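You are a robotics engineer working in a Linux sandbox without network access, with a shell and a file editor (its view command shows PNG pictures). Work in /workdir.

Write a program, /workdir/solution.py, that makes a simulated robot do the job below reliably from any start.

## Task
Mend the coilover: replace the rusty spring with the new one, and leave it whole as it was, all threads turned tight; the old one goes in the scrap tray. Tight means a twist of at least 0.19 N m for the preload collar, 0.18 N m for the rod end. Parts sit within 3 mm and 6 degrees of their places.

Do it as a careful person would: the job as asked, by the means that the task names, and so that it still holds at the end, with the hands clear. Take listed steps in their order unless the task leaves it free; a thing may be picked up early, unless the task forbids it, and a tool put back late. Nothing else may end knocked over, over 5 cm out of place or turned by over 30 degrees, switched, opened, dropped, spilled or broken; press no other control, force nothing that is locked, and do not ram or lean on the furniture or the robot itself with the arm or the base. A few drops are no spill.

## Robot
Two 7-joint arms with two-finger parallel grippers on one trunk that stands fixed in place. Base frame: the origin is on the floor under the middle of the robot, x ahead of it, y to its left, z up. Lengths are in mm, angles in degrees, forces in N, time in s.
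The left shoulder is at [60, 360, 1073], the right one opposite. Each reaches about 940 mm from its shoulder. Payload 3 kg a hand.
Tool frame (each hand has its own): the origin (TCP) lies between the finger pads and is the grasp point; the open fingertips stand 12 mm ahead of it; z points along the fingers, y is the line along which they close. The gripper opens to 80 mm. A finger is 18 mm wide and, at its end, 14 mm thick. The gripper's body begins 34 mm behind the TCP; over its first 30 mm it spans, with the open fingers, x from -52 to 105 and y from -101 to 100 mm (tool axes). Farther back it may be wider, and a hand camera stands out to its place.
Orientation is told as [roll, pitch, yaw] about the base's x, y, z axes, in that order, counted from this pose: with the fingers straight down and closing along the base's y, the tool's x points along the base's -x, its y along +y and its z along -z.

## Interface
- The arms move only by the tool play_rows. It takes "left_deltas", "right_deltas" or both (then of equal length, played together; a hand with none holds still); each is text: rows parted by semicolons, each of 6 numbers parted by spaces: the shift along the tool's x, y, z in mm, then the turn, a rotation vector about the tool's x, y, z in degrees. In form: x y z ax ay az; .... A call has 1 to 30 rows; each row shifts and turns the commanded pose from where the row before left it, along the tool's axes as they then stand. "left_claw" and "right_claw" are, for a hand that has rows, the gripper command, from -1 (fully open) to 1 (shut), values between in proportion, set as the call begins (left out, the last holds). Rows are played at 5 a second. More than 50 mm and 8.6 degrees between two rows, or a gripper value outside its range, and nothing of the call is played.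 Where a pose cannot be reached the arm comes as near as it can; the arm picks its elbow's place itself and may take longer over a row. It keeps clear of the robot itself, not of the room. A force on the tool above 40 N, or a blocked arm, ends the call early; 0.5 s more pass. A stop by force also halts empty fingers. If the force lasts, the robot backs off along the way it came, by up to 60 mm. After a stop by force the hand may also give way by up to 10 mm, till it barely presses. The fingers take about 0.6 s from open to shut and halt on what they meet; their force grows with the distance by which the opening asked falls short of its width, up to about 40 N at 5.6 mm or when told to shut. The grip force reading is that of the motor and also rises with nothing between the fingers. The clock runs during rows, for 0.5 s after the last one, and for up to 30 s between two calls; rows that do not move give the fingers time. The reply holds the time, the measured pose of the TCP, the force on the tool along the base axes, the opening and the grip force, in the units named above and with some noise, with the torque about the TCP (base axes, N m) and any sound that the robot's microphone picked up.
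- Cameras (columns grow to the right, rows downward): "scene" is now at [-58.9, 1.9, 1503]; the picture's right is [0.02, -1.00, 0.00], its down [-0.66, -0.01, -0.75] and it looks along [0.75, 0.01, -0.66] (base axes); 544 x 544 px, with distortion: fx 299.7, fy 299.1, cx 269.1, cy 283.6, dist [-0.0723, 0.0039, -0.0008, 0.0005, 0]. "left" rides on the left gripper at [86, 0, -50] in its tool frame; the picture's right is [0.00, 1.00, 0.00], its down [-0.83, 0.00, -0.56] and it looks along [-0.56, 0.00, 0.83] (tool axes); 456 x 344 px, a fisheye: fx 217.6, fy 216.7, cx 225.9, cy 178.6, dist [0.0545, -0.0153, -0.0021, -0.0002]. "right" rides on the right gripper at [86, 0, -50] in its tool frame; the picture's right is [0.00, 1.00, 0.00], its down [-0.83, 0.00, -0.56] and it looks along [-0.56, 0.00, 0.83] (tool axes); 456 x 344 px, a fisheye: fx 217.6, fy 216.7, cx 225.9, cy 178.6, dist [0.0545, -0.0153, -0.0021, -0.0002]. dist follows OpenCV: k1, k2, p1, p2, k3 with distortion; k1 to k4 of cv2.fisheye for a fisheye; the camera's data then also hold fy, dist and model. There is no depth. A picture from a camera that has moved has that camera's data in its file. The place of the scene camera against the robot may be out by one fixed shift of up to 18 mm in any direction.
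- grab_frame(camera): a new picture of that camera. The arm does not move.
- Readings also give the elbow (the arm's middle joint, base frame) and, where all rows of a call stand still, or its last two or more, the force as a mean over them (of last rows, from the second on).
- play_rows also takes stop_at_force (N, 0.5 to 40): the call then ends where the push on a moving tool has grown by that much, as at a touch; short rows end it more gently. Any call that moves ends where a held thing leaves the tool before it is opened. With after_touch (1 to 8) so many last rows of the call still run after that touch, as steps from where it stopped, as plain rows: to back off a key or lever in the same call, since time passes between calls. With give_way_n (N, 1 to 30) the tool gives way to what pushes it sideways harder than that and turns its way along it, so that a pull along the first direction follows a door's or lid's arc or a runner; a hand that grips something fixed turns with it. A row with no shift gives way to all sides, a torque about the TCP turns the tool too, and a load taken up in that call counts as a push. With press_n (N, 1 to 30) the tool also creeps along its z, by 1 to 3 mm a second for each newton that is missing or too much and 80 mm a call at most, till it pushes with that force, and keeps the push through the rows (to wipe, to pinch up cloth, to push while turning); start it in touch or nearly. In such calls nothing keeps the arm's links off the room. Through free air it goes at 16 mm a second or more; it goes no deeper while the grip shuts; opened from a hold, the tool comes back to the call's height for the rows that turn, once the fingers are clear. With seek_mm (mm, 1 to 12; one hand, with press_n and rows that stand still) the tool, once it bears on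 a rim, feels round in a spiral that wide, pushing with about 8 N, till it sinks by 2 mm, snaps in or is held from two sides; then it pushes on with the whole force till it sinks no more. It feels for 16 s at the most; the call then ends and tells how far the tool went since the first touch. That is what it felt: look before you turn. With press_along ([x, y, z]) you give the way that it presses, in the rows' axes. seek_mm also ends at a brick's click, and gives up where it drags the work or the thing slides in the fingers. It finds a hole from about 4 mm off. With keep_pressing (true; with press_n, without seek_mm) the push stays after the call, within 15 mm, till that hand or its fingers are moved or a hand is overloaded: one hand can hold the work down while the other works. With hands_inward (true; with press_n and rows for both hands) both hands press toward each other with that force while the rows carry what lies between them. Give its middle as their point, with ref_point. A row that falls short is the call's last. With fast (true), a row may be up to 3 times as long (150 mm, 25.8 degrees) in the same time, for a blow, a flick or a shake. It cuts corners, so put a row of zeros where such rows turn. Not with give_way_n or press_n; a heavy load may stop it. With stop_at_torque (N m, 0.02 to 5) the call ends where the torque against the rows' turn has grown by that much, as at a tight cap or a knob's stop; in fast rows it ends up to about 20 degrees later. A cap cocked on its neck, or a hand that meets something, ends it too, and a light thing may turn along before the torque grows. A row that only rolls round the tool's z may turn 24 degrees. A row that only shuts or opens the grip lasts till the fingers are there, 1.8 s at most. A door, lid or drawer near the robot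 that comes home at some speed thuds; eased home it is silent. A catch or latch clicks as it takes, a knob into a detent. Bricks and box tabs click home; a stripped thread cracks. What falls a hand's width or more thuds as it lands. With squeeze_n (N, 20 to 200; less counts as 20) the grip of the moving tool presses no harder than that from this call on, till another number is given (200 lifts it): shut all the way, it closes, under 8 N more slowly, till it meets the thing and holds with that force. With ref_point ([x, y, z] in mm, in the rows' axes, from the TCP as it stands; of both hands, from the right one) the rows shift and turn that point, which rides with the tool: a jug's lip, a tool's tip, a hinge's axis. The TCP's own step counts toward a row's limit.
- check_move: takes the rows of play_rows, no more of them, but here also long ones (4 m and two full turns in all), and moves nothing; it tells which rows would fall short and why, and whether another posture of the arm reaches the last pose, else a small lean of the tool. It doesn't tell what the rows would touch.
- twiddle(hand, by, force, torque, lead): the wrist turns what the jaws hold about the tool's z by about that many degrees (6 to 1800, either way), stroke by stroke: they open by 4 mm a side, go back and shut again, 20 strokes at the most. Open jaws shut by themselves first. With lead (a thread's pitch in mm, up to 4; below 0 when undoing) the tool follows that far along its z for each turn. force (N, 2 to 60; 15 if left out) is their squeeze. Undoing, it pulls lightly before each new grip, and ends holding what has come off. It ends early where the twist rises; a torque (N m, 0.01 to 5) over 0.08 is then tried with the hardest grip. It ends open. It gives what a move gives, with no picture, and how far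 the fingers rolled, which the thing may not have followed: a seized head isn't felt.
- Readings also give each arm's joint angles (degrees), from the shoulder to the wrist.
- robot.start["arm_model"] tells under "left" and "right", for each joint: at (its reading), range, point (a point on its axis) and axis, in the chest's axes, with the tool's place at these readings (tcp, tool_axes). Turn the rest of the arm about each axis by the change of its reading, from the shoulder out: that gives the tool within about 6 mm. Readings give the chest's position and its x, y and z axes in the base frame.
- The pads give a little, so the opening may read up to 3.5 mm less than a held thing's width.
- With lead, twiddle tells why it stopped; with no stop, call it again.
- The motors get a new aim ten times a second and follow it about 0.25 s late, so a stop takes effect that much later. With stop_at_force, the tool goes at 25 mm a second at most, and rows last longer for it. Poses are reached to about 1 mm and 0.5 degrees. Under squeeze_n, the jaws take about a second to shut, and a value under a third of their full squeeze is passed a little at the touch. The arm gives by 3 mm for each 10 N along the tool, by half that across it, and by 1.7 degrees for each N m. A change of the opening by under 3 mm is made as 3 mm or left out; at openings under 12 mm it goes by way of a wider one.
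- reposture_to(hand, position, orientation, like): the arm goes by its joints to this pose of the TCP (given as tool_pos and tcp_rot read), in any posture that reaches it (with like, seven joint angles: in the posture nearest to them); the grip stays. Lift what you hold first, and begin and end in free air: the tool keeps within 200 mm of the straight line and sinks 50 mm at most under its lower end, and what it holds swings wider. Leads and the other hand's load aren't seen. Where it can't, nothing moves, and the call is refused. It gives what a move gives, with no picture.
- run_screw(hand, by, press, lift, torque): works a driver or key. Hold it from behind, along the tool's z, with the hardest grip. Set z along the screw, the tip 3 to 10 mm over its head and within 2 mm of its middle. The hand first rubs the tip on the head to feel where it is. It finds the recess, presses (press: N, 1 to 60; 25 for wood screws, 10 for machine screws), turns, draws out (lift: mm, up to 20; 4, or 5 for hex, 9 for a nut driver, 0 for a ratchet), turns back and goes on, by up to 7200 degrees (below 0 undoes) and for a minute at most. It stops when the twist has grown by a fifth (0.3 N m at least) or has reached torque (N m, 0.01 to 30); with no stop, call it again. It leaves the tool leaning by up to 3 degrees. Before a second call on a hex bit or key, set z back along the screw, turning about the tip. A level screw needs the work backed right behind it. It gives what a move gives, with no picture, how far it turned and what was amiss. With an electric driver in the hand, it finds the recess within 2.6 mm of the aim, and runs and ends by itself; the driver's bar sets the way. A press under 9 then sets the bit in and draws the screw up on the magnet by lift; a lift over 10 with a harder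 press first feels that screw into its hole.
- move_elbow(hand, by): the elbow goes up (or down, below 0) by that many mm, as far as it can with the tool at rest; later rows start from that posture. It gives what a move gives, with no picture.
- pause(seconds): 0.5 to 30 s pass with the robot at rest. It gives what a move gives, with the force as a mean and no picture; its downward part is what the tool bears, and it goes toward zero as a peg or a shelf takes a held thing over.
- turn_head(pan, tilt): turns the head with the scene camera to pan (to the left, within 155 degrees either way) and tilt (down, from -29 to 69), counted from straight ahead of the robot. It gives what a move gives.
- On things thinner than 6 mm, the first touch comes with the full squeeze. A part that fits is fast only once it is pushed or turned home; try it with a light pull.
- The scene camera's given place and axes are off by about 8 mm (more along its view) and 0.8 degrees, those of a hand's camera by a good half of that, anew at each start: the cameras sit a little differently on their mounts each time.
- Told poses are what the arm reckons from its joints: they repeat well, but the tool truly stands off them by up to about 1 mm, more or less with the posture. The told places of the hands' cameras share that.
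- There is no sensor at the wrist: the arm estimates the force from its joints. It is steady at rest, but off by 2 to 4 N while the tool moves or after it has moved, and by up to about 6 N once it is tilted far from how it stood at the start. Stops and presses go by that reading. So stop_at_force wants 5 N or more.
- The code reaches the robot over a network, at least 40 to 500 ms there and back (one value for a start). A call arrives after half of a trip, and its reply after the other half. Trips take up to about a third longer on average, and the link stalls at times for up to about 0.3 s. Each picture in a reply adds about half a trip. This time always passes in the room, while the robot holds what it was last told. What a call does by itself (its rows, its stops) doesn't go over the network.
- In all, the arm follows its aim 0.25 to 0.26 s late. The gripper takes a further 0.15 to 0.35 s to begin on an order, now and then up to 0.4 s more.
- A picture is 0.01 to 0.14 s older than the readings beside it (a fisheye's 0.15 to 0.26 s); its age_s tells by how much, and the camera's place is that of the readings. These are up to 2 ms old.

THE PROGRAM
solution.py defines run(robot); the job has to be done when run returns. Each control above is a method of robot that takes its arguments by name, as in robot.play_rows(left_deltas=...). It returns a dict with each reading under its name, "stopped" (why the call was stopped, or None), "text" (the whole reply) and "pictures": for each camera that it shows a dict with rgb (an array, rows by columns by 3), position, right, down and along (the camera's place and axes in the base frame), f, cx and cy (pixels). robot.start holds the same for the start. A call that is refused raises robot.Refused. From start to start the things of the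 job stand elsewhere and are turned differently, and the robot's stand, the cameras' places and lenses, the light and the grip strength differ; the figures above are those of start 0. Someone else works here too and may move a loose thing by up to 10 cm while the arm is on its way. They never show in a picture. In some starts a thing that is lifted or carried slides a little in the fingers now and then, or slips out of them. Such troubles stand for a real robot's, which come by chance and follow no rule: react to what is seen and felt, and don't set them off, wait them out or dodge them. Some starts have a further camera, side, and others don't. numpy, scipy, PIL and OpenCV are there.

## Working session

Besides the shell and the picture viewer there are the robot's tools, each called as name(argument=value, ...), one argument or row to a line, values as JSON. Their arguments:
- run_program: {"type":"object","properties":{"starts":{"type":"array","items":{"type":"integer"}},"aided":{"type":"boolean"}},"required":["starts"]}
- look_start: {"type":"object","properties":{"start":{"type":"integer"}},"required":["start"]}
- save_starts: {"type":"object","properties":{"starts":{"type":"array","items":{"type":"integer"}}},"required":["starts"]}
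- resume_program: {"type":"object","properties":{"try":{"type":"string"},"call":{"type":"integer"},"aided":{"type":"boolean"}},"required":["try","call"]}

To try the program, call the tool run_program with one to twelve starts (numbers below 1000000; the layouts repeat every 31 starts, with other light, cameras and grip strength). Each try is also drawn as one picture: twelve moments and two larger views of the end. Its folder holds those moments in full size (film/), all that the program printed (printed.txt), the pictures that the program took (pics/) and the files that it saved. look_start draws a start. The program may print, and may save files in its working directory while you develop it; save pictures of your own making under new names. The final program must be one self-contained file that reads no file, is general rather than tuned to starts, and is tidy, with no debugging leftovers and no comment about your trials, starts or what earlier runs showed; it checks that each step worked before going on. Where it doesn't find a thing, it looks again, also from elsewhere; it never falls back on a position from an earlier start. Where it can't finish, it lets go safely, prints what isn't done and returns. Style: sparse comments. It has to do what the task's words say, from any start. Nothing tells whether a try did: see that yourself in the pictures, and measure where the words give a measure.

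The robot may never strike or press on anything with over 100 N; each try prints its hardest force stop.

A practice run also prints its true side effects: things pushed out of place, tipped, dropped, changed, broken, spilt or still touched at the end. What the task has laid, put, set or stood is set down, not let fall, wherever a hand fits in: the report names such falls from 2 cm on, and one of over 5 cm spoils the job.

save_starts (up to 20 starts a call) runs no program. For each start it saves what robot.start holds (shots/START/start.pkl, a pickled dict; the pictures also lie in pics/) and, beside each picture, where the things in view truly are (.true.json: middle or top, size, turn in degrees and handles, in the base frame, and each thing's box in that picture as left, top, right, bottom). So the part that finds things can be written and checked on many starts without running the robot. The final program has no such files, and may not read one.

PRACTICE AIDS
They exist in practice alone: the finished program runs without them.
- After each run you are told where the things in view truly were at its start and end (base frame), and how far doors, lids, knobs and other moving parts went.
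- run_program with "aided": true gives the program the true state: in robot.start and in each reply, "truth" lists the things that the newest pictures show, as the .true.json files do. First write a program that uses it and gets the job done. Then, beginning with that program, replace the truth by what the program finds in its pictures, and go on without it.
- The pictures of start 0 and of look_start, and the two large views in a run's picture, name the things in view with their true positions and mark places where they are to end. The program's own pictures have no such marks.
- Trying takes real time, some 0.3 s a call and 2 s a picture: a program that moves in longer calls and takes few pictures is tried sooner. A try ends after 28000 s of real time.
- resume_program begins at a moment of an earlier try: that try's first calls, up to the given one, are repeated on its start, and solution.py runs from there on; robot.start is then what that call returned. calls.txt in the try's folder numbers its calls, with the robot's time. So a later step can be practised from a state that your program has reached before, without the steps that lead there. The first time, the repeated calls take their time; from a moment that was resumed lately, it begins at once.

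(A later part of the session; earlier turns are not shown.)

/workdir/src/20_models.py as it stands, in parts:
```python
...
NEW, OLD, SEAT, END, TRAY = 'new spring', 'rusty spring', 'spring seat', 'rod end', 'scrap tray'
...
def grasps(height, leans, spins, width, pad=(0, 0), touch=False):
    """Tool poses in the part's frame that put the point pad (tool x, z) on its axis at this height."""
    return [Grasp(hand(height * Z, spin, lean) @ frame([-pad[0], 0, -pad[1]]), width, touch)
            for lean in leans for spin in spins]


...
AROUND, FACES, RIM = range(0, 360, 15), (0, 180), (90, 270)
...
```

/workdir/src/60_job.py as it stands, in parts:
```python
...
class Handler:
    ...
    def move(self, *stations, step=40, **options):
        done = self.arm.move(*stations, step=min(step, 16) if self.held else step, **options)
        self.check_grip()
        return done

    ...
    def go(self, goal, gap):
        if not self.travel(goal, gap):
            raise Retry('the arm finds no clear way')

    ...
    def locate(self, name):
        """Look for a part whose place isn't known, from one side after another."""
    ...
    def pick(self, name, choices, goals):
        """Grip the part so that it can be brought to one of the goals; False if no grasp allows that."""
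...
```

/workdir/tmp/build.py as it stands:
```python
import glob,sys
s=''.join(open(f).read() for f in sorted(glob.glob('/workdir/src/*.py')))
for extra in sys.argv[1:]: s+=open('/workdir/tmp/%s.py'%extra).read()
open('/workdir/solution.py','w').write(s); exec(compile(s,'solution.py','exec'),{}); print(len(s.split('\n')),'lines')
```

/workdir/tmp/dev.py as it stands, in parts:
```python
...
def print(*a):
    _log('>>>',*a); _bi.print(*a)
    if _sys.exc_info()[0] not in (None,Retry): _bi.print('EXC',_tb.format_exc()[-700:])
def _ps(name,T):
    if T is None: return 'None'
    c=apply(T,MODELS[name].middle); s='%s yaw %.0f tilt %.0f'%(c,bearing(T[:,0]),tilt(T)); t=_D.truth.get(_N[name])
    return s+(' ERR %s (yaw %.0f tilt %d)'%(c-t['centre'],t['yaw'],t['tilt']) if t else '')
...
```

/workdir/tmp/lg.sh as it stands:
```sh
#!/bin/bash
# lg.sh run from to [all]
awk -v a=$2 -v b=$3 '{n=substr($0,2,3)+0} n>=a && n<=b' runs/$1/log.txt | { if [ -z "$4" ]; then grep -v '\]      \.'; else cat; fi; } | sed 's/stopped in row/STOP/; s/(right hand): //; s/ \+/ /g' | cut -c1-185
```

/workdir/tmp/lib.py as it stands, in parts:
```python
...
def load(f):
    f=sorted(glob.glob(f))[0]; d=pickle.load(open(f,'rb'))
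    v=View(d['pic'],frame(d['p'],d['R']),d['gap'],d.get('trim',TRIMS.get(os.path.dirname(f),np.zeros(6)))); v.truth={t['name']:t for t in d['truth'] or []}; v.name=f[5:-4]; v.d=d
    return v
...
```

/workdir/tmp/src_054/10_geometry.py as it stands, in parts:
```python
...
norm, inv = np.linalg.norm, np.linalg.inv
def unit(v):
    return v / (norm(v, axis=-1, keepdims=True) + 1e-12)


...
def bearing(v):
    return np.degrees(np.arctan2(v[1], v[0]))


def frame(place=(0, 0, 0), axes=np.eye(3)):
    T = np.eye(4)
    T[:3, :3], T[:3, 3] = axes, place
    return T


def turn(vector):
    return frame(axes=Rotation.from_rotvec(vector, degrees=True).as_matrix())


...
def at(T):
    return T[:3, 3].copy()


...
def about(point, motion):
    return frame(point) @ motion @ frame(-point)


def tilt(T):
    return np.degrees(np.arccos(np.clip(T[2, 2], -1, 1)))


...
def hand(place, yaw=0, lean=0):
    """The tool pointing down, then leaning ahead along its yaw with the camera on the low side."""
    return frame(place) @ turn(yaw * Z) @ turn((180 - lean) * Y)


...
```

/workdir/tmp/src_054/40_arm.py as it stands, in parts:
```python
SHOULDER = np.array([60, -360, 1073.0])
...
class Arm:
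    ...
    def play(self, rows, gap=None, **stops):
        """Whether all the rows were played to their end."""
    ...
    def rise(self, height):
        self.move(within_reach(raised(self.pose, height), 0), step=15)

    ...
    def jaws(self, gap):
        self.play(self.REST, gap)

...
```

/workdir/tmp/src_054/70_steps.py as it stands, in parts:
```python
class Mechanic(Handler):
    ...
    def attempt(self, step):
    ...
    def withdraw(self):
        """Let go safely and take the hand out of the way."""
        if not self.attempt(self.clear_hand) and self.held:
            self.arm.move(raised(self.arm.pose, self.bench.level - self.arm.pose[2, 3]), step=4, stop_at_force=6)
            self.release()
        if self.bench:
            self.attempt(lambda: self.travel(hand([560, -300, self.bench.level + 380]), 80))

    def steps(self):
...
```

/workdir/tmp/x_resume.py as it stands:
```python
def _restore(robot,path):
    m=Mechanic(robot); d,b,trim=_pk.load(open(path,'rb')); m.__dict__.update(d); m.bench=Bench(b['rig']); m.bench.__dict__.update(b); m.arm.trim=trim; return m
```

```bash
cd /workdir && bash tmp/lg.sh 055_start130 0 30 all | cut -c1-150
```

```text
[ 2 263] . [870.4, -322.3, 978.2] [-0.6, -49.8, 8.0] F [-1.1, 1.6, -0.2] Tz 0.02 gap 0.0 q [-5 41 10 95 0 -5 -9]
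[ 3 263] look 001_watch_out
[ 3 263] match new spring q 0.67 [ 920. -318.6 793.3] yaw 62 tilt 0 ERR [-2. -0.6 0.3] (yaw 36 tilt 0)
[ 4 265] . [871.6, -322.7, 844.6] [0.2, -50.1, 7.4] F [-0.9, 1.4, 0.3] Tz 0.07 gap 0.0 q [ -6 57 10 88 -1 -15 -10]
[ 5 268] . [943.0, -320.0, 846.6] [0.2, -50.2, 7.4] F [-2.5, 0.8, 0.6] Tz 0.06 gap 0.0 q [ -3 70 9 61 -1 -1 -10]
[ 6 270] . [943.0, -320.0, 846.6] [0.2, -50.2, 7.4] F [-2.3, 0.8, 0.2] Tz 0.08 gap 0.0 q [ -3 71 9 61 -1 -1 -10]
[ 7 272] . [943.0, -320.4, 906.1] [0.2, -50.1, 7.4] F [-0.2, 2.0, 0.0] Tz -0.2 gap 0.0 q [-3 62 9 67 -1 2 -9]
[ 7 272] =====STEP <lambda>
[ 9 274] . [831.0, -321.9, 1000.2] [-0.1, -8.1, 2.9] F [0.7, 0.5, 1.3] Tz 0.16 gap 80.0 q [ 3 41 0 71 0 60 0]
[ 10 274] look 002_locate
[ 12 278] . [841.3, -383.9, 999.2] [0.4, -7.9, 72.6] F [0.8, 0.2, 1.3] Tz 0.25 gap 80.0 q [-11 51 14 54 -3 75 -74]
[ 13 278] look 003_locate
[ 13 278] on_bench new spring q 0.56 [ 963.3 -315.9 793.3] yaw 59 tilt 0 ERR [ 0.3 -0.9 0.3] (yaw 37 tilt 0)
[ 15 285] . [963.8, -315.1, 872.2] [-0.1, -42.3, -1.1] F [0.5, 1.5, -0.2] Tz 0.0 gap 80.0 q [ 6 73 -7 47 4 18 5]
[ 15 285] close_on new spring grasp [ 0. 0. 93.] lean 42 twist -47
[ 16 285] look 004_confirm
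[ 16 285] match new spring q 0.55 [ 961.5 -315.5 793.4] yaw 56 tilt 0 ERR [-1.5 -0.5 0.4] (yaw 37 tilt 0)
[ 17 287] . [960.8, -315.3, 872.8] [-0.1, -41.8, -1.6] F [1.0, 1.2, -0.7] Tz -0.15 gap 80.0 q [ 7 72 -8 49 4 18 6]
[ 18 290] . [961.7, -315.5, 835.5] [0.6, -41.8, -2.0] F [0.5, 1.5, 0.8] Tz 0.07 gap 80.0 q [ 6 79 -7 41 4 18 6]
[ 19 290] look 005_confirm
[ 19 290] match new spring q 0.45 [ 960.9 -315.5 793.6] yaw 45 tilt 0 ERR [-2.1 -0.5 0.6] (yaw 37 tilt 0)
[ 20 292] . [961.5, -315.4, 834.4] [-0.1, -42.4, -1.6] F [-0.5, 2.4, 1.3] Tz 0.07 gap 80.0 q [ 6 79 -8 42 4 17 6]
[ 21 294] . [960.7, -315.6, 833.3] [-0.1, -41.9, -2.1] F [-0.5, 1.2, -0.6] Tz 0.16 gap 80.0 q [ 7 79 -8 42 4 18 7]
[ 22 296] . [960.7, -315.6, 833.3] [-0.1, -41.9, -2.1] F [0.0, 0.7, -0.6] Tz 0.16 gap 52.2 q [ 7 79 -8 42 4 18 7]
[ 23 296] look 006_close_on
[ 23 296] gauge q 0.50 [62.4 0.6 69.3] turn [0.7 0.1 1. ] [ 960.7 -315.2 794.1] yaw 44 tilt 0 ERR [-2.3 -0.2 0.1] (yaw 37 tilt 0)
[ 24 298] . [960.6, -315.2, 858.2] [-0.1, -41.9, -2.0] F [0.5, 2.0, -3.5] Tz -0.29 gap 52.2 q [ 7 74 -8 47 4 18 7]
[ 26 303] . [807.5, -181.2, 1050.5] [-0.3, -42.2, -15.9] F [0.6, 1.2, -0.4] Tz -0.01 gap 52.2 q [ 50 33 -41 98 -9 20 44]
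[ 27 303] look 007_has_slid
[ 27 303] gauge q 0.60 [62.2 0.3 69.4] turn [ 1.2 -0.2 1. ] [ 807.9 -181.2 1011.3] yaw 28 tilt 0 ERR [-2.1 0.8 0.3] (yaw 24 tilt 0)
[ 27 303] has_slid False hold [62.4 0.6 69.3] [ 807.8 -180.9 1011.3] yaw 30 tilt 0 ERR [-2.2 1.1 0.3] (yaw 24 tilt 0)
[ 28 310] . [808.0, -180.7, 938.0] [-0.2, -42.1, -15.4] F [-2.5, 1.4, -1.3] Tz 0.37 gap 52.2 q [ 47 44 -38 100 -7 9 47]
[ 29 311] . [808.0, -180.8, 938.0] [-0.2, -42.1, -15.4] F [-2.6, 1.3, -1.5] Tz 0.38 gap 52.2 q [ 47 44 -38 100 -7 9 47]
[ 29 311] lower 26.3
[ 30 311] look 008_has_slid
[ 30 311] gauge q 0.44 [63.1 0.4 68.8] turn [1.1 0.5 0.9] [ 807.9 -180.5 898.6] yaw 29 tilt 1 ERR [-2.1 0.5 0.6] (yaw 24 tilt 0)
[ 30 311] has_slid False hold [62.4 0.6 69.3] [ 808.2 -180.5 898.8] yaw 30 tilt 0 ERR [-1.8 0.5 0.8] (yaw 24 tilt 0)
```

```bash
cd /workdir && cat > tmp/x_lab.py <<'E'

def _run(robot):
    m=_restore(robot,'/workdir/runs/047_start130/state_156.pk')
    T=m.bench.where[NEW]; way=unit((at(T)-SHOULDER)*[1,1,0])
    m.pick(NEW,grasps(93,(50,),AROUND,53),[T])
    T=m.part; side=np.cross(Z,way)
    G=frame(-8*way+4*Z)@about(at(T)+26.6*way,turn(33*side))@T
    G=frame(-12*way)@G
    m.move(G@inv(m.hold)); m.held=None; m.arm.jaws(80); m.arm.play(8*m.arm.REST); m.arm.rise(60)
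    m.last_seen[NEW]=T
    m.attempt(m.steps()[4][1])
    m.withdraw()
E
python3 tmp/build.py dev x_resume x_lab
```

```text
1565 lines
```

resume_program(
  try="047_start130",
  call=156,
  aided=true,
)

```text
start 130: the program ran to its end; ended at 337 s after 46 calls; force stops 0; side effects: none; picture: runs/056_start130/film.png
truly, at the start (base frame, mm): damper middle [808.0, -180.0, 850.0], turned -90.0 degrees; spring guide middle [808.0, -180.0, 822.0], turned -89.0 degrees; bump stop middle [808.0, -180.0, 893.0], turned -90.0 degrees; spring middle [922.0, -318.0, 793.0], turned 36.0 degrees; top spring seat middle [808.0, -180.0, 929.0], turned -90.0 degrees; preload collar middle [808.0, -180.0, 810.0], turned -90.0 degrees; rod end middle [808.0, -180.0, 960.0], turned -90.0 degrees; rusty spring middle [808.0, -180.0, 872.0], turned -90.0 degrees; scrap top [822.0, 35.0, 744.0], turned -90.0 degrees
truly, at the end (base frame, mm): damper middle [808.0, -180.0, 850.0], turned -88.0 degrees; spring guide middle [809.0, -180.0, 822.0], turned -85.0 degrees; bump stop middle [808.0, -180.0, 894.0], turned -88.0 degrees; spring middle [808.0, -179.0, 872.0], turned 50.0 degrees; top spring seat middle [701.0, -560.0, 749.0], turned -104.0 degrees; preload collar middle [808.0, -180.0, 810.0], turned -88.0 degrees; rod end middle [698.0, -359.0, 761.0], turned -30.0 degrees; rusty spring middle [810.0, 15.0, 797.0], turned -163.0 degrees; scrap top [822.0, 35.0, 744.0], turned -90.0 degrees
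```

```bash
cd /workdir && bash tmp/lg.sh 056_start130 11 22 all | cut -c1-170
```

```text
[ 11 277] . [929.3, -317.5, 835.6] [9.7, -42.6, 42.0] F [0.5, 0.2, 3.3] Tz 0.15 gap 51.8 q [-13 84 33 31 10 50 -65] right hand out of reach, approached as far as the arm 
[ 12 279] . [929.3, -317.6, 835.5] [9.8, -42.7, 42.0] F [0.7, 0.4, 0.2] Tz 0.21 gap 79.6 q [-13 84 33 31 10 50 -65]
[ 13 281] . [929.3, -317.6, 835.6] [9.8, -42.7, 42.0] F [0.9, 0.5, 0.4] Tz 0.21 gap 79.6 q [-13 84 33 31 10 50 -65]
[ 14 283] . [928.9, -318.8, 893.6] [9.8, -42.7, 42.0] F [0.6, -0.8, -0.1] Tz 0.24 gap 79.6 q [-16 74 34 43 10 48 -63]
[ 14 283] =====STEP <lambda>
[ 16 286] . [830.8, -322.0, 999.9] [0.4, -8.2, 2.5] F [1.1, 0.9, 1.3] Tz 0.19 gap 79.6 q [-1 41 6 71 -4 60 2]
[ 17 286] look 004_locate
[ 19 290] . [841.0, -384.4, 1000.0] [0.2, -7.6, 72.8] F [1.3, 0.2, 1.3] Tz 0.16 gap 79.6 q [-13 51 18 54 -7 75 -73]
[ 20 290] look 005_locate
[ 20 290] on_bench new spring q 0.56 [ 915.1 -316.6 791.6] yaw 3 tilt 0 ERR [-0.9 -0.6 -1.4] (yaw 32 tilt 0)
[ 22 297] . [915.9, -315.7, 870.8] [0.0, -35.2, 2.8] F [0.6, 2.0, 0.1] Tz -0.06 gap 79.6 q [ 3 59 0 69 0 16 0]
[ 22 297] close_on new spring grasp [ 0. 0. 93.] lean 35 twist -43
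```

```bash
cd /workdir && cat > tmp/x_lab.py <<'E'

def _run(robot):
    m=_restore(robot,'/workdir/runs/047_start130/state_156.pk')
    T=m.bench.where[NEW]; way=unit((at(T)-SHOULDER)*[1,1,0])
    P=hand(at(T)+108*Z-110*way,bearing(way),72)
    m.go(P,0); s=np.r_[P[:3,:3].T@way,0,0,0]; m.arm.play([135*s]+8*m.arm.REST,fast=True); m.arm.rise(60)
    m.last_seen[NEW]=m.bench.where.pop(NEW)
    m.locate(NEW); print(_ps(NEW,m.bench.where[NEW]))
    if tilt(m.bench.where[NEW])>45:
        m.attempt(m.steps()[4][1])
E
python3 tmp/build.py dev x_resume x_lab
```

```text
1563 lines
```

resume_program(
  try="047_start130",
  call=156,
  aided=true,
)

```text
start 130: the program ran to its end; ended at 260 s after 2 calls; force stops 0; side effects: none; picture: runs/057_start130/film.png
truly, at the start (base frame, mm): damper middle [808.0, -180.0, 850.0], turned -90.0 degrees; spring guide middle [808.0, -180.0, 822.0], turned -89.0 degrees; bump stop middle [808.0, -180.0, 893.0], turned -90.0 degrees; spring middle [922.0, -318.0, 793.0], turned 36.0 degrees; top spring seat middle [808.0, -180.0, 929.0], turned -90.0 degrees; preload collar middle [808.0, -180.0, 810.0], turned -90.0 degrees; rod end middle [808.0, -180.0, 960.0], turned -90.0 degrees; rusty spring middle [808.0, -180.0, 872.0], turned -90.0 degrees; scrap top [822.0, 35.0, 744.0], turned -90.0 degrees
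truly, at the end (base frame, mm): damper middle [808.0, -180.0, 850.0], turned -88.0 degrees; spring guide middle [808.0, -179.0, 822.0], turned -86.0 degrees; bump stop middle [807.0, -180.0, 894.0], turned -88.0 degrees; spring middle [922.0, -318.0, 793.0], turned 36.0 degrees; top spring seat middle [701.0, -560.0, 749.0], turned -104.0 degrees; preload collar middle [808.0, -180.0, 810.0], turned -88.0 degrees; rod end middle [698.0, -359.0, 761.0], turned -30.0 degrees; rusty spring middle [810.0, 15.0, 797.0], turned -163.0 degrees; scrap top [822.0, 35.0, 744.0], turned -90.0 degrees; scrap tray middle [822.0, 35.0, 760.0], turned -90.0 degrees; damper rest middle [958.0, 193.0, 756.0], turned -90.0 degrees; leaflet middle [1140.0, 83.0, 873.0], turned -97.0 degrees
Traceback (most recent call last):
  File "solution.py", line 1547, in run
    try: _run(_Robot(robot))
         ~~~~^^^^^^^^^^^^^^^
  File "solution.py", line 1558, in _run
    m.go(P,0); s=np.r_[P[:3,:3].T@way,0,0,0]; m.arm.play([135*s]+8*m.arm.REST,fast=True); m.arm.rise(60)
    ~~~~^^^^^
  File "solution.py", line 705, in go
    raise Retry('the arm finds no clear way')
<run_path>.Retry: the arm finds no clear way
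```

```bash
cd /workdir && sed -i 's/bearing(way),72)/bearing(way)+5,55)/; s/108\*Z/106*Z/' tmp/x_lab.py; python3 tmp/build.py dev x_resume x_lab
```

```text
1563 lines
```

resume_program(
  try="047_start130",
  call=156,
  aided=true,
)

```text
start 130: the program ran to its end; ended at 499 s after 141 calls; force stops 0; side effects: none; picture: runs/058_start130/film.png
truly, at the start (base frame, mm): damper middle [808.0, -180.0, 850.0], turned -90.0 degrees; spring guide middle [808.0, -180.0, 822.0], turned -89.0 degrees; bump stop middle [808.0, -180.0, 893.0], turned -90.0 degrees; spring middle [922.0, -318.0, 793.0], turned 36.0 degrees; top spring seat middle [808.0, -180.0, 929.0], turned -90.0 degrees; preload collar middle [808.0, -180.0, 810.0], turned -90.0 degrees; rod end middle [808.0, -180.0, 960.0], turned -90.0 degrees; rusty spring middle [808.0, -180.0, 872.0], turned -90.0 degrees; scrap top [822.0, 35.0, 744.0], turned -90.0 degrees
truly, at the end (base frame, mm): damper middle [808.0, -180.0, 850.0], turned -88.0 degrees; spring guide middle [808.0, -180.0, 822.0], turned -87.0 degrees; bump stop middle [808.0, -180.0, 894.0], turned -88.0 degrees; spring middle [809.0, -180.0, 872.0], turned -46.0 degrees; top spring seat middle [701.0, -560.0, 749.0], turned -104.0 degrees; preload collar middle [808.0, -180.0, 810.0], turned -88.0 degrees; rod end middle [690.0, -393.0, 747.0], turned -17.0 degrees; rusty spring middle [810.0, 15.0, 797.0], turned -163.0 degrees; scrap top [822.0, 35.0, 744.0], turned -90.0 degrees; scrap tray middle [822.0, 35.0, 760.0], turned -90.0 degrees; peg board middle [793.0, -470.0, 749.0], turned -90.0 degrees; leaflet middle [1140.0, 83.0, 873.0], turned -97.0 degrees
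[1004.4 -315.6  765.7] yaw 92 tilt 90 ERR [ 0.4 -0.6 -1.3] (yaw 91 tilt 90)
Held up: the fingers do not get down to the new spring.
```

```bash
cd /workdir; bash tmp/lg.sh 058_start130 12 141 all | grep -v "look\|gauge" | sed 's/ F \[[^]]*\] Tz [-0-9.]*//; s/ q \[[^]]*\]//' | cut -c1-125 | head -150; python3 - <<'E'
import glob,pickle
last=None
for f in sorted(glob.glob('/workdir/runs/058_start130/*.pkl')):
    t=[x for x in pickle.load(open(f,'rb'))['truth'] if x['name']=='rod end']
    if t: print(f.split('/')[-1][:3],[round(v) for v in t[0]['centre']],end='; ')
E
```

```text
[ 12 276] on_bench new spring q 0.59 [1004.4 -315.6 765.7] yaw 92 tilt 90 ERR [ 0.4 -0.6 -1.3] (yaw 91 tilt 90)
[ 12 276] >>> [1004.4 -315.6 765.7] yaw 92 tilt 90 ERR [ 0.4 -0.6 -1.3] (yaw 91 tilt 90)
[ 12 276] =====STEP <lambda>
[ 12 276] free_spot [690. -80. 739.5]
[ 14 286] . [940.8, -316.8, 881.6] [15.5, 48.8, -166.9] gap 80.0
[ 15 286] match new spring q 0.62 [1003.5 -315.3 765.7] yaw 92 tilt 90 ERR [-0.5 -0.3 -1.3] (yaw 91 tilt 90)
[ 16 288] . [941.1, -316.2, 806.9] [15.5, 48.8, -166.9] gap 80.0
[ 16 288] close_on new spring grasp [-1. 1. -9.5] lean 51 twist 140
[ 17 288] match new spring q 0.59 [1003.9 -315.3 765.8] yaw 92 tilt 90 ERR [-0.1 -0.3 -1.2] (yaw 91 tilt 90)
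[ 18 289] . [940.1, -317.2, 807.1] [15.5, 48.8, -166.9] gap 80.0
[ 19 292] . [939.3, -317.1, 776.5] [15.4, 48.5, -167.0] gap 80.0 the right forearm leant on something, up to 14 N stops so fa
[ 20 294] . [939.3, -316.5, 806.8] [15.4, 48.5, -167.1] gap 80.0 stops so far: 1
[ 20 294] >>> Held up: the fingers do not get down to the new spring.
[ 21 294] . [939.2, -316.5, 806.7] [15.4, 48.5, -167.0] gap 80.0 stops so far: 1
[ 22 296] . [939.4, -316.8, 837.2] [15.3, 48.5, -167.1] gap 80.0 stops so far: 1
[ 22 296] free_spot [690. -80. 739.5]
[ 24 298] . [940.4, -317.3, 806.8] [0.3, 50.0, -178.1] gap 80.0 stops so far: 1
[ 24 298] close_on new spring grasp [-1. 1. -9.5] lean 50 twist 136
[ 25 298] match new spring q 0.61 [1003.7 -315.5 765.8] yaw 92 tilt 90 ERR [-0.3 -0.5 -1.2] (yaw 91 tilt 90)
[ 26 300] . [940.5, -317.3, 807.2] [-0.4, 49.5, -178.7] gap 80.0 stops so far: 1
[ 27 304] . [939.5, -317.3, 770.2] [0.1, 49.8, -178.3] gap 80.0 stops so far: 1
[ 28 304] match new spring q 0.44 [1003.6 -315.6 765.9] yaw 92 tilt 90 ERR [-0.4 -0.6 -1.1] (yaw 91 tilt 90)
[ 29 306] . [940.4, -317.5, 769.6] [0.7, 50.2, -177.9] gap 80.0 stops so far: 1
[ 30 307] . [940.5, -317.5, 767.9] [0.7, 49.7, -177.9] gap 80.0 stops so far: 1
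[ 31 309] . [939.8, -317.2, 767.8] [0.5, 49.8, -178.0] gap 51.9 stops so far: 1
[ 33 313] . [891.1, -321.7, 769.1] [-2.3, 49.6, -164.4] gap 51.8 stops so far: 1
[ 34 314] . [891.1, -321.7, 769.1] [-2.3, 49.6, -163.9] gap 79.8 stops so far: 1
[ 35 316] . [891.2, -321.9, 809.0] [-2.3, 49.6, -163.9] gap 79.8 stops so far: 1
[ 37 323] . [835.2, -322.7, 991.4] [-1.5, -10.2, 15.3] gap 79.8 stops so far: 1
[ 38 324] . [831.1, -322.6, 999.9] [-0.1, -7.8, 2.5] gap 79.8 stops so far: 1
[ 41 327] . [841.1, -384.1, 999.6] [0.0, -8.2, 72.9] gap 79.8 stops so far: 1
[ 42 327] on_bench new spring q 0.39 [ 957.7 -299.3 765.6] yaw 108 tilt 90 ERR [ 4.7 0.7 -1.4] (yaw 108 tilt 90)
[ 42 327] free_spot [690. -80. 739.5]
[ 44 337] . [914.7, -312.3, 881.4] [5.5, 33.2, -159.9] gap 79.8 stops so far: 1
[ 45 337] match new spring q 0.39 [ 957. -299.4 765.6] yaw 108 tilt 90 ERR [ 4. 0.6 -1.4] (yaw 108 tilt 90)
[ 46 339] . [914.9, -312.1, 811.8] [5.5, 33.2, -159.9] gap 79.8 stops so far: 1
[ 46 339] close_on new spring grasp [5.8 3.3 9.2] lean 34 twist 152
[ 47 339] match new spring q 0.40 [ 956.8 -299.8 765.6] yaw 108 tilt 90 ERR [ 3.8 0.2 -1.4] (yaw 108 tilt 90)
[ 48 340] . [913.8, -313.0, 812.3] [5.0, 33.4, -159.3] gap 79.8 stops so far: 1
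[ 49 344] . [913.6, -313.5, 774.1] [4.9, 33.4, -159.8] gap 79.8 stops so far: 1
[ 50 344] match new spring q 0.30 [ 956.7 -299.6 765.7] yaw 108 tilt 90 ERR [ 3.7 0.4 -1.3] (yaw 108 tilt 90)
[ 51 346] . [913.6, -312.4, 775.2] [4.9, 33.4, -159.8] gap 79.8 stops so far: 1
[ 52 348] . [914.1, -313.0, 771.8] [4.9, 33.4, -159.3] gap 79.8 stops so far: 1
[ 53 350] . [914.3, -313.2, 771.7] [5.0, 33.4, -159.3] gap 52.4 stops so far: 1
[ 55 352] . [914.1, -312.8, 795.6] [5.0, 33.2, -159.3] gap 52.4 stops so far: 1
[ 57 359] . [709.1, -147.3, 1001.3] [2.7, 33.3, -156.1] gap 52.4 stops so far: 1
[ 58 361] . [648.6, -98.8, 1000.9] [1.5, 33.3, -155.0] gap 52.4 stops so far: 1
[ 59 365] . [649.6, -97.5, 795.7] [1.8, 33.6, -154.9] gap 52.4 stops so far: 1
[ 60 365] has_slid False hold [-10.2 0.3 -1.3] [690.7 -79.7 791.3] yaw 114 tilt 90 ERR [3.7 1.3 0.3] (yaw 114 tilt 90)
[ 61 368] . [648.8, -97.5, 771.6] [1.8, 33.7, -154.9] gap 52.4 stops so far: 1 STOP 13 the force on the tool changed by as mu
[ 61 368] lower 0.9
[ 62 368] has_slid False hold [-10.2 0.3 -1.3] [689.9 -79.7 767.3] yaw 115 tilt 90 ERR [3.9 1.3 0.3] (yaw 114 tilt 90)
[ 63 370] . [648.8, -97.5, 771.6] [1.8, 33.7, -154.9] gap 80.0 stops so far: 1
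[ 64 371] . [648.8, -97.6, 811.3] [1.5, 33.2, -155.1] gap 80.0 stops so far: 1
[ 64 371] free_spot [690. -80. 739.5]
[ 66 379] . [659.2, -93.2, 881.6] [0.0, -0.2, 23.9] gap 80.0 stops so far: 1
[ 67 380] . [659.3, -93.3, 881.7] [0.0, -0.2, 24.0] gap 80.0 stops so far: 1
[ 68 380] match new spring q 0.46 [690. -77.3 766.1] yaw 114 tilt 90 ERR [ 5. 1.7 -0.9] (yaw 114 tilt 90)
[ 69 382] . [658.7, -94.7, 806.3] [0.0, -0.2, 24.0] gap 80.0 stops so far: 1
[ 69 382] close_on new spring grasp [ 0. 0. 20.] lean 0 twist -43
[ 70 382] match new spring q 0.38 [690.6 -76.8 766.2] yaw 114 tilt 90 ERR [ 5.6 2.2 -0.8] (yaw 114 tilt 90)
[ 71 383] . [660.1, -90.3, 806.6] [0.1, 0.2, 23.5] gap 80.0 stops so far: 1
[ 72 387] . [659.1, -90.2, 768.2] [0.6, 0.2, 24.0] gap 80.0 stops so far: 1
[ 73 387] match new spring q 0.32 [691.1 -76.7 766.2] yaw 115 tilt 90 ERR [ 6.1 2.3 -0.8] (yaw 114 tilt 90)
[ 74 389] . [659.9, -90.9, 769.1] [0.4, -0.3, 24.4] gap 80.0 stops so far: 1
[ 75 391] . [660.8, -90.8, 765.8] [0.0, 0.0, 25.0] gap 80.0 stops so far: 1
[ 76 392] . [660.8, -90.9, 765.8] [0.0, 0.0, 25.0] gap 52.8 stops so far: 1
[ 78 394] . [660.0, -91.5, 791.6] [0.0, -0.1, 25.0] gap 52.5 stops so far: 1
[ 80 396] . [659.8, -92.9, 790.5] [-0.7, 1.2, 24.1] gap 52.4 stops so far: 1
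[ 81 396] has_slid True hold [14.3 -0.6 -9.2] [692.7 -78.4 779.9] yaw 78 tilt 112 ERR [ 9.7 3.6 -2.1] (yaw 145 tilt 109)
[ 83 399] . [655.4, -94.7, 786.6] [1.6, -20.6, 23.0] gap 52.4 stops so far: 1
[ 84 399] has_slid False hold [14.3 -0.6 -9.2] [689.7 -79.9 790.1] yaw 114 tilt 90 ERR [9.7 3.1 2.1] (yaw 112 tilt 88)
[ 85 402] . [656.0, -94.6, 766.3] [1.4, -20.9, 22.6] gap 52.4 stops so far: 1 STOP 12 the force on the tool changed by as muc
[ 85 402] lower 3.7
[ 86 402] has_slid True hold [ 27.4 0.2 -11.8] [677.8 -84.1 767.8] yaw 115 tilt 90 ERR [-3.2 -1.1 0.8] (yaw 114 tilt 90)
[ 87 406] . [656.2, -94.9, 791.3] [1.4, -20.9, 22.6] gap 52.4 stops so far: 1
[ 89 407] . [668.5, -90.4, 789.5] [0.9, -20.6, 22.8] gap 52.4 stops so far: 1
[ 90 407] has_slid False hold [ 27.4 0.2 -11.8] [690.3 -79.9 790.9] yaw 114 tilt 90 ERR [-2.7 -0.9 0.9] (yaw 115 tilt 90)
[ 91 410] . [668.5, -90.2, 766.3] [0.9, -20.6, 22.7] gap 52.4 stops so far: 1 STOP 12 the force on the tool changed by as muc
[ 91 410] lower 1.6
[ 92 410] has_slid False hold [ 27.4 0.2 -11.8] [690.4 -79.7 767.7] yaw 114 tilt 90 ERR [-2.6 -0.7 0.7] (yaw 115 tilt 90)
[ 93 412] . [667.9, -90.1, 766.3] [0.9, -20.6, 22.7] gap 80.0 stops so far: 1
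[ 94 414] . [667.9, -90.4, 806.3] [0.9, -20.6, 22.7] gap 80.0 stops so far: 1
[ 94 414] free_spot [690. -80. 739.5]
[ 96 421] . [721.4, -65.7, 881.6] [-5.1, -0.1, -156.2] gap 80.0 stops so far: 1
[ 97 421] match new spring q 0.47 [698.8 -80.6 766.1] yaw 114 tilt 90 ERR [4.8 0.4 0.1] (yaw 114 tilt 90)
[ 98 423] . [721.2, -66.7, 805.8] [-5.0, 0.1, -155.8] gap 80.0 stops so far: 1
[ 98 423] close_on new spring grasp [ 0. 0. 88.] lean 5 twist 137
[ 99 423] match new spring q 0.35 [698.2 -80.5 766.2] yaw 114 tilt 90 ERR [4.2 0.5 0.2] (yaw 114 tilt 90)
[100 425] . [728.8, -66.5, 805.6] [-5.0, 0.2, -155.8] gap 80.0 stops so far: 1
[101 428] . [729.0, -66.5, 769.3] [-5.0, 0.2, -155.8] gap 80.0 stops so far: 1
[102 428] match new spring q 0.40 [698.1 -80.6 766.2] yaw 114 tilt 90 ERR [4.1 0.4 0.2] (yaw 114 tilt 90)
[103 430] . [729.6, -67.1, 769.0] [-5.6, -0.1, -155.8] gap 80.0 stops so far: 1
[104 432] . [729.0, -67.2, 766.0] [-5.2, -0.3, -156.3] gap 80.0 stops so far: 1
[105 434] . [729.2, -67.4, 766.0] [-5.1, -0.3, -156.3] gap 52.6 stops so far: 1
[107 436] . [728.9, -67.0, 790.8] [-5.1, -0.3, -156.3] gap 52.6 stops so far: 1
[109 443] . [690.5, -81.0, 955.2] [-50.4, 89.5, 104.0] gap 51.6 stops so far: 1
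[110 444] . [690.6, -81.0, 955.3] [-48.1, 89.5, 106.3] gap 51.6 stops so far: 1
[111 446] . [690.4, -80.6, 851.7] [14.1, 89.9, 168.5] gap 51.6 stops so far: 1
[112 446] has_slid True hold [-42.8 0.7 77.1] [716.9 -94.2 834.8] yaw 99 tilt 61 ERR [-5.1 1.8 0.8] (yaw 38 tilt 60)
[114 452] . [691.9, -79.3, 853.0] [0.2, 28.9, 110.7] gap 51.6 stops so far: 1
[115 452] has_slid False hold [-42.8 0.7 77.1] [691. -79.3 818.8] yaw 75 tilt 0 ERR [-1. 1.7 5.8] (yaw -24 tilt 1)
[116 455] . [690.5, -79.5, 833.4] [0.2, 28.9, 110.7] gap 51.6 stops so far: 1 STOP 10 the force on the tool changed by as muc
[116 455] lower 5.7
[117 455] has_slid False hold [-42.8 0.7 77.1] [689.6 -79.5 799.2] yaw 75 tilt 0 ERR [-1.4 1.5 5.2] (yaw -24 tilt 0)
[118 456] . [690.6, -79.5, 833.5] [0.1, 28.9, 110.7] gap 79.6 stops so far: 1
[119 458] . [690.6, -80.4, 873.5] [0.2, 28.9, 110.7] gap 79.6 stops so far: 1
[121 464] . [691.1, -79.6, 872.3] [0.3, -35.0, 29.6] gap 79.6 stops so far: 1
[121 464] close_on new spring grasp [ 0. 0. 93.] lean 35 twist -37
[122 464] match new spring q 0.18 [692. -79.7 793.5] yaw 64 tilt 0 ERR [1. 0.3 0.5] (yaw -24 tilt 0)
[123 466] . [692.0, -80.0, 872.1] [0.3, -35.0, 30.1] gap 79.6 stops so far: 1
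[124 469] . [691.8, -79.7, 836.1] [-0.5, -35.1, 30.6] gap 79.6 stops so far: 1
[125 469] match new spring q 0.26 [690.4 -80.5 793.7] yaw -3 tilt 0 ERR [-0.6 -0.5 0.7] (yaw -24 tilt 0)
[126 471] . [690.9, -81.2, 834.9] [0.3, -34.9, 30.1] gap 79.6 stops so far: 1
[127 473] . [690.2, -80.2, 832.2] [0.3, -35.0, 30.6] gap 79.6 stops so far: 1
[128 475] . [689.7, -80.5, 832.4] [0.0, -34.8, 30.7] gap 52.6 stops so far: 1
[130 477] . [689.8, -80.0, 857.5] [-0.1, -34.8, 30.8] gap 52.6 stops so far: 1
[132 483] . [808.4, -180.6, 1049.1] [0.2, -35.0, 5.8] gap 52.4 stops so far: 1
[133 483] has_slid False hold [53.5 0.3 74.9] [ 807.4 -180.2 1011.1] yaw -30 tilt 0 ERR [-0.6 -0.2 1.1] (yaw -46 tilt 1)
[134 490] . [808.9, -180.5, 936.5] [0.2, -35.0, 5.8] gap 52.4 stops so far: 1
[135 490] . [809.1, -180.6, 936.8] [0.2, -35.0, 5.8] gap 52.4 stops so far: 1
[135 490] lower 26.3
[136 490] has_slid False hold [53.5 0.3 74.9] [ 808.1 -180.2 898.8] yaw -30 tilt 0 ERR [-0.9 -0.2 0.8] (yaw -46 tilt 1)
[137 492] . [808.8, -180.2, 937.4] [0.2, -35.0, 5.8] gap 52.4 stops so far: 1
[138 495] . [808.5, -180.8, 911.3] [0.2, -35.0, 5.8] gap 52.4 stops so far: 1 STOP 14 the force on the tool changed by as muc
[138 495] lower 0.8
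[139 497] . [808.5, -180.8, 911.3] [0.2, -35.0, 5.8] gap 80.0 stops so far: 1
[140 498] . [808.3, -181.2, 951.3] [0.2, -35.0, 5.8] gap 80.0 stops so far: 1
[141 498] on_axis new spring q 0.42 [ 806.8 -179.7 872.9] yaw -30 tilt 0 ERR [-2.2 0.3 0.9] (yaw -46 tilt 0)
[141 498] END cpu 23
001 [698, -359, 761]; 002 [698, -359, 761]; 003 [698, -359, 761]; 004 [698, -359, 761]; 005 [698, -359, 761]; 006 [690, -393, 747]; 007 [690, -393, 747]; 008 [690, -393, 747]; 009 [690, -393, 747]; 010 [690, -393, 747]; 011 [690, -393, 747]; 012 [690, -393, 747]; 013 [690, -393, 747]; 014 [690, -393, 747]; 015 [690, -393, 747]; 016 [690, -393, 747]; 017 [690, -393, 747]; 018 [690, -393, 747]; 019 [690, -393, 747]; 020 [690, -393, 747]; 021 [690, -393, 747]; 022 [690, -393, 747]; 023 [690, -393, 747]; 024 [690, -393, 747]; 025 [690, -393, 747]; 026 [690, -393, 747]; 027 [690, -393, 747]; 028 [690, -393, 747]; 029 [690, -393, 747]; 030 [690, -393, 747]; 031 [690, -393, 747]; 032 [690, -393, 747]; 033 [690, -393, 747]; 034 [690, -393, 747]; 035 [690, -393, 747]; 036 [690, -393, 747]; 037 [690, -393, 747]; 038 [690, -393, 747]; 
```

```bash
cd /workdir && bash tmp/lg.sh 058_start130 9 35 all | grep "\] \. " | sed 's/ F \[[^]]*\] Tz [-0-9.]*//' | cut -c1-105; grep -h "leant" runs/058_start130/log.txt | cut -c130-420; grep -c "leant" runs/0[3-5]*/log.txt | grep -v ":0"; grep -n "def \|^[A-Z_]* *=" tmp/lib.py | cut -c1-120; grep -ln arm_model tmp/*.py
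```

```text
[ 11 276] . [840.6, -382.0, 999.5] [-0.1, -7.5, 72.7] gap 80.0 q [-16 51 24 55 -12 74 -71]
[ 14 286] . [940.8, -316.8, 881.6] [15.5, 48.8, -166.9] gap 80.0 q [ -5 66 8 59 -62 10 -133]
[ 16 288] . [941.1, -316.2, 806.9] [15.5, 48.8, -166.9] gap 80.0 q [ -3 77 5 48 -63 8 -131]
[ 18 289] . [940.1, -317.2, 807.1] [15.5, 48.8, -166.9] gap 80.0 q [ -3 77 4 49 -63 8 -131]
[ 19 292] . [939.3, -317.1, 776.5] [15.4, 48.5, -167.0] gap 80.0 q [ -3 83 5 43 -61 8 -133] the right for
[ 20 294] . [939.3, -316.5, 806.8] [15.4, 48.5, -167.1] gap 80.0 q [ -3 77 4 49 -62 8 -131] stops so far:
[ 21 294] . [939.2, -316.5, 806.7] [15.4, 48.5, -167.0] gap 80.0 q [ -3 77 4 49 -62 8 -131] stops so far:
[ 22 296] . [939.4, -316.8, 837.2] [15.3, 48.5, -167.1] gap 80.0 q [ -3 72 5 54 -62 8 -131] stops so far:
[ 24 298] . [940.4, -317.3, 806.8] [0.3, 50.0, -178.1] gap 80.0 q [ -8 79 14 49 -57 4 -139] stops so far:
[ 26 300] . [940.5, -317.3, 807.2] [-0.4, 49.5, -178.7] gap 80.0 q [ -9 79 16 50 -56 5 -140] stops so far
[ 27 304] . [939.5, -317.3, 770.2] [0.1, 49.8, -178.3] gap 80.0 q [ -8 86 16 42 -55 5 -143] stops so far:
[ 29 306] . [940.4, -317.5, 769.6] [0.7, 50.2, -177.9] gap 80.0 q [ -7 87 16 40 -55 5 -143] stops so far:
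[ 30 307] . [940.5, -317.5, 767.9] [0.7, 49.7, -177.9] gap 80.0 q [ -8 87 16 40 -54 6 -144] stops so far:
[ 31 309] . [939.8, -317.2, 767.8] [0.5, 49.8, -178.0] gap 51.9 q [ -8 87 16 41 -54 5 -144] stops so far:
[ 33 313] . [891.1, -321.7, 769.1] [-2.3, 49.6, -164.4] gap 51.8 q [ -24 80 32 65 -60 -3 -164] stops so f
[ 34 314] . [891.1, -321.7, 769.1] [-2.3, 49.6, -163.9] gap 79.8 q [ -24 81 34 65 -60 -2 -166] stops so f
[ 35 316] . [891.2, -321.9, 809.0] [-2.3, 49.6, -163.9] gap 79.8 q [ -26 75 34 70 -61 -1 -164] stops so f
  8 -133] the right forearm leant on something, up to 14 N stops so far: 1 stopped in row 12 (right hand): the arm was blocked; the commanded pose is now the measured one
runs/058_start130/log.txt:1
5:NAMES={NEW:'spring',OLD:'rusty spring',SEAT:'top spring seat',END:'rod end',TRAY:'scrap tray','guide':'spring guide','
6:TRIMS=pickle.load(open('/workdir/tmp/trims.pkl','rb')) if os.path.exists('/workdir/tmp/trims.pkl') else {}
7:def load(f):
11:def true(v,name):
14:def overlay(v,model,T,size=310,text='',count=None):
22:def sheet(ims,cols=6,out='/workdir/tmp/m.png'):
26:def crop(v,c,mm=34,size=300):
```

```bash
cd /workdir && python3 tmp/build.py && awk 'length>120' solution.py; grep -n "truth\|pickle\|_log" solution.py
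```

```text
1464 lines
```

run_program(
  starts=[21,22,23,24,25],
)

```text
start 21: the program ran to its end; ended at 526 s after 320 calls; force stops 0; side effects: none; picture: runs/059_start21/film.png
truly, at the start (base frame, mm): damper middle [808.0, -130.0, 850.0], turned -90.0 degrees; bump stop middle [808.0, -130.0, 893.0], turned -90.0 degrees; spring middle [626.0, -180.0, 793.0], turned -159.0 degrees; top spring seat middle [808.0, -130.0, 929.0], turned -90.0 degrees; preload collar middle [808.0, -130.0, 810.0], turned -90.0 degrees; rod end middle [808.0, -130.0, 960.0], turned -90.0 degrees; rusty spring middle [808.0, -130.0, 872.0], turned -90.0 degrees; scrap top [822.0, 85.0, 744.0], turned -90.0 degrees
truly, at the end (base frame, mm): damper middle [808.0, -130.0, 850.0], turned -93.0 degrees; spring guide middle [808.0, -131.0, 822.0], turned -95.0 degrees; bump stop middle [808.0, -130.0, 894.0], turned -93.0 degrees; spring middle [808.0, -131.0, 872.0], turned -172.0 degrees; top spring seat middle [808.0, -131.0, 929.0], turned -63.0 degrees; preload collar middle [808.0, -130.0, 810.0], turned -93.0 degrees; rod end middle [808.0, -130.0, 960.0], turned -92.0 degrees; rusty spring middle [813.0, 65.0, 797.0], turned -78.0 degrees; scrap top [822.0, 85.0, 744.0], turned -90.0 degrees
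The coilover is mended.

start 22: the program ran to its end; ended at 569 s after 310 calls; force stops 0; side effects: none; picture: runs/059_start22/film.png
truly, at the start (base frame, mm): damper middle [808.0, -230.0, 850.0], turned -90.0 degrees; spring guide middle [808.0, -230.0, 822.0], turned -89.0 degrees; bump stop middle [808.0, -230.0, 893.0], turned -90.0 degrees; spring middle [845.0, -362.0, 793.0], turned 107.0 degrees; top spring seat middle [808.0, -230.0, 929.0], turned -90.0 degrees; preload collar middle [808.0, -230.0, 810.0], turned -90.0 degrees; rod end middle [808.0, -230.0, 960.0], turned -90.0 degrees; rusty spring middle [808.0, -230.0, 872.0], turned -90.0 degrees; scrap top [822.0, -15.0, 744.0], turned -90.0 degrees
truly, at the end (base frame, mm): damper middle [808.0, -230.0, 850.0], turned -93.0 degrees; spring guide middle [807.0, -230.0, 822.0], turned -91.0 degrees; bump stop middle [808.0, -231.0, 894.0], turned -85.0 degrees; spring middle [807.0, -230.0, 872.0], turned 98.0 degrees; top spring seat middle [808.0, -231.0, 929.0], turned -83.0 degrees; preload collar middle [808.0, -230.0, 810.0], turned -93.0 degrees; rod end middle [808.0, -230.0, 960.0], turned -89.0 degrees; rusty spring middle [810.0, -33.0, 797.0], turned -164.0 degrees; scrap top [822.0, -15.0, 744.0], turned -90.0 degrees
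The coilover is mended.

start 23: the program ran to its end; ended at 514 s after 307 calls; force stops 0; side effects: none; picture: runs/059_start23/film.png
truly, at the start (base frame, mm): damper middle [808.0, -130.0, 850.0], turned -90.0 degrees; spring guide middle [808.0, -130.0, 822.0], turned -89.0 degrees; bump stop middle [808.0, -130.0, 893.0], turned -90.0 degrees; spring middle [641.0, -310.0, 793.0], turned -86.0 degrees; top spring seat middle [808.0, -130.0, 929.0], turned -90.0 degrees; preload collar middle [808.0, -130.0, 810.0], turned -90.0 degrees; rod end middle [808.0, -130.0, 960.0], turned -90.0 degrees; rusty spring middle [808.0, -130.0, 872.0], turned -90.0 degrees; scrap top [822.0, 85.0, 744.0], turned -90.0 degrees; scrap tray middle [822.0, 85.0, 760.0], turned -90.0 degrees; peg board middle [793.0, -420.0, 749.0], turned -90.0 degrees
truly, at the end (base frame, mm): damper middle [808.0, -130.0, 850.0], turned -93.0 degrees; spring guide middle [808.0, -129.0, 822.0], turned -92.0 degrees; bump stop middle [808.0, -130.0, 894.0], turned -93.0 degrees; spring middle [808.0, -130.0, 872.0], turned -80.0 degrees; top spring seat middle [808.0, -130.0, 929.0], turned -112.0 degrees; preload collar middle [808.0, -130.0, 810.0], turned -93.0 degrees; rod end middle [808.0, -130.0, 960.0], turned -91.0 degrees; rusty spring middle [811.0, 66.0, 797.0], turned -78.0 degrees; scrap top [822.0, 85.0, 744.0], turned -90.0 degrees
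The coilover is mended.

start 24: the program ran to its end; ended at 851 s after 422 calls; force stops 0; side effects: none; picture: runs/059_start24/film.png
truly, at the start (base frame, mm): damper middle [808.0, -180.0, 850.0], turned -90.0 degrees; spring guide middle [808.0, -180.0, 822.0], turned -89.0 degrees; bump stop middle [808.0, -180.0, 893.0], turned -90.0 degrees; spring middle [715.0, -323.0, 793.0], turned -75.0 degrees; top spring seat middle [808.0, -180.0, 929.0], turned -90.0 degrees; preload collar middle [808.0, -180.0, 810.0], turned -90.0 degrees; rod end middle [808.0, -180.0, 960.0], turned -90.0 degrees; rusty spring middle [808.0, -180.0, 872.0], turned -90.0 degrees; scrap top [822.0, 35.0, 744.0], turned -90.0 degrees
truly, at the end (base frame, mm): damper middle [808.0, -181.0, 850.0], turned -90.0 degrees; spring guide middle [807.0, -181.0, 822.0], turned -89.0 degrees; bump stop middle [807.0, -181.0, 894.0], turned -90.0 degrees; spring middle [1058.0, -172.0, 766.0], turned -119.0 degrees; top spring seat middle [710.0, -84.0, 749.0], turned -60.0 degrees; preload collar middle [808.0, -181.0, 810.0], turned -90.0 degrees; rod end middle [699.0, -570.0, 761.0], turned -45.0 degrees; rusty spring middle [811.0, 21.0, 797.0], turned -165.0 degrees; scrap top [822.0, 35.0, 744.0], turned -90.0 degrees
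Held up: the spring seat slipped out of the fingers.
Held up: the new spring slipped out of the fingers.
Held up: no grip on the new spring is within reach.
Held up: no grip on the new spring is within reach.
Held up: no grip on the new spring is within reach.
Held up: no grip on the new spring is within reach.
Held up: no grip on the new spring is within reach.
Held up: no grip on the new spring is within reach.
Held up: no grip on the new spring is within reach.
Held up: no grip on the new spring is within reach.
Held up: no grip on the new spring is within reach.
Held up: no grip on the new spring is within reach.
Held up: no grip on the new spring is within reach.
Not done: fit the new spring; refit the spring seat; refit and tighten the rod end; see that the rusty spring is still in the tray.

start 25: the program ran to its end; ended at 523 s after 311 calls; force stops 0; side effects: none; picture: runs/059_start25/film.png
truly, at the start (base frame, mm): damper middle [808.0, -180.0, 850.0], turned -90.0 degrees; spring guide middle [808.0, -180.0, 822.0], turned -89.0 degrees; bump stop middle [808.0, -180.0, 893.0], turned -90.0 degrees; spring middle [838.0, -317.0, 793.0], turned 154.0 degrees; top spring seat middle [808.0, -180.0, 929.0], turned -90.0 degrees; preload collar middle [808.0, -180.0, 810.0], turned -90.0 degrees; rod end middle [808.0, -180.0, 960.0], turned -90.0 degrees; rusty spring middle [808.0, -180.0, 872.0], turned -90.0 degrees; scrap top [822.0, 35.0, 744.0], turned -90.0 degrees; scrap tray middle [822.0, 35.0, 760.0], turned -90.0 degrees
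truly, at the end (base frame, mm): damper middle [808.0, -180.0, 850.0], turned -93.0 degrees; spring guide middle [808.0, -180.0, 822.0], turned -90.0 degrees; bump stop middle [808.0, -180.0, 894.0], turned -89.0 degrees; spring middle [808.0, -180.0, 872.0], turned 164.0 degrees; top spring seat middle [808.0, -180.0, 929.0], turned -77.0 degrees; preload collar middle [808.0, -180.0, 810.0], turned -93.0 degrees; rod end middle [808.0, -180.0, 960.0], turned -92.0 degrees; rusty spring middle [815.0, 14.0, 797.0], turned -180.0 degrees; scrap top [822.0, 35.0, 744.0], turned -90.0 degrees
The coilover is mended.
```

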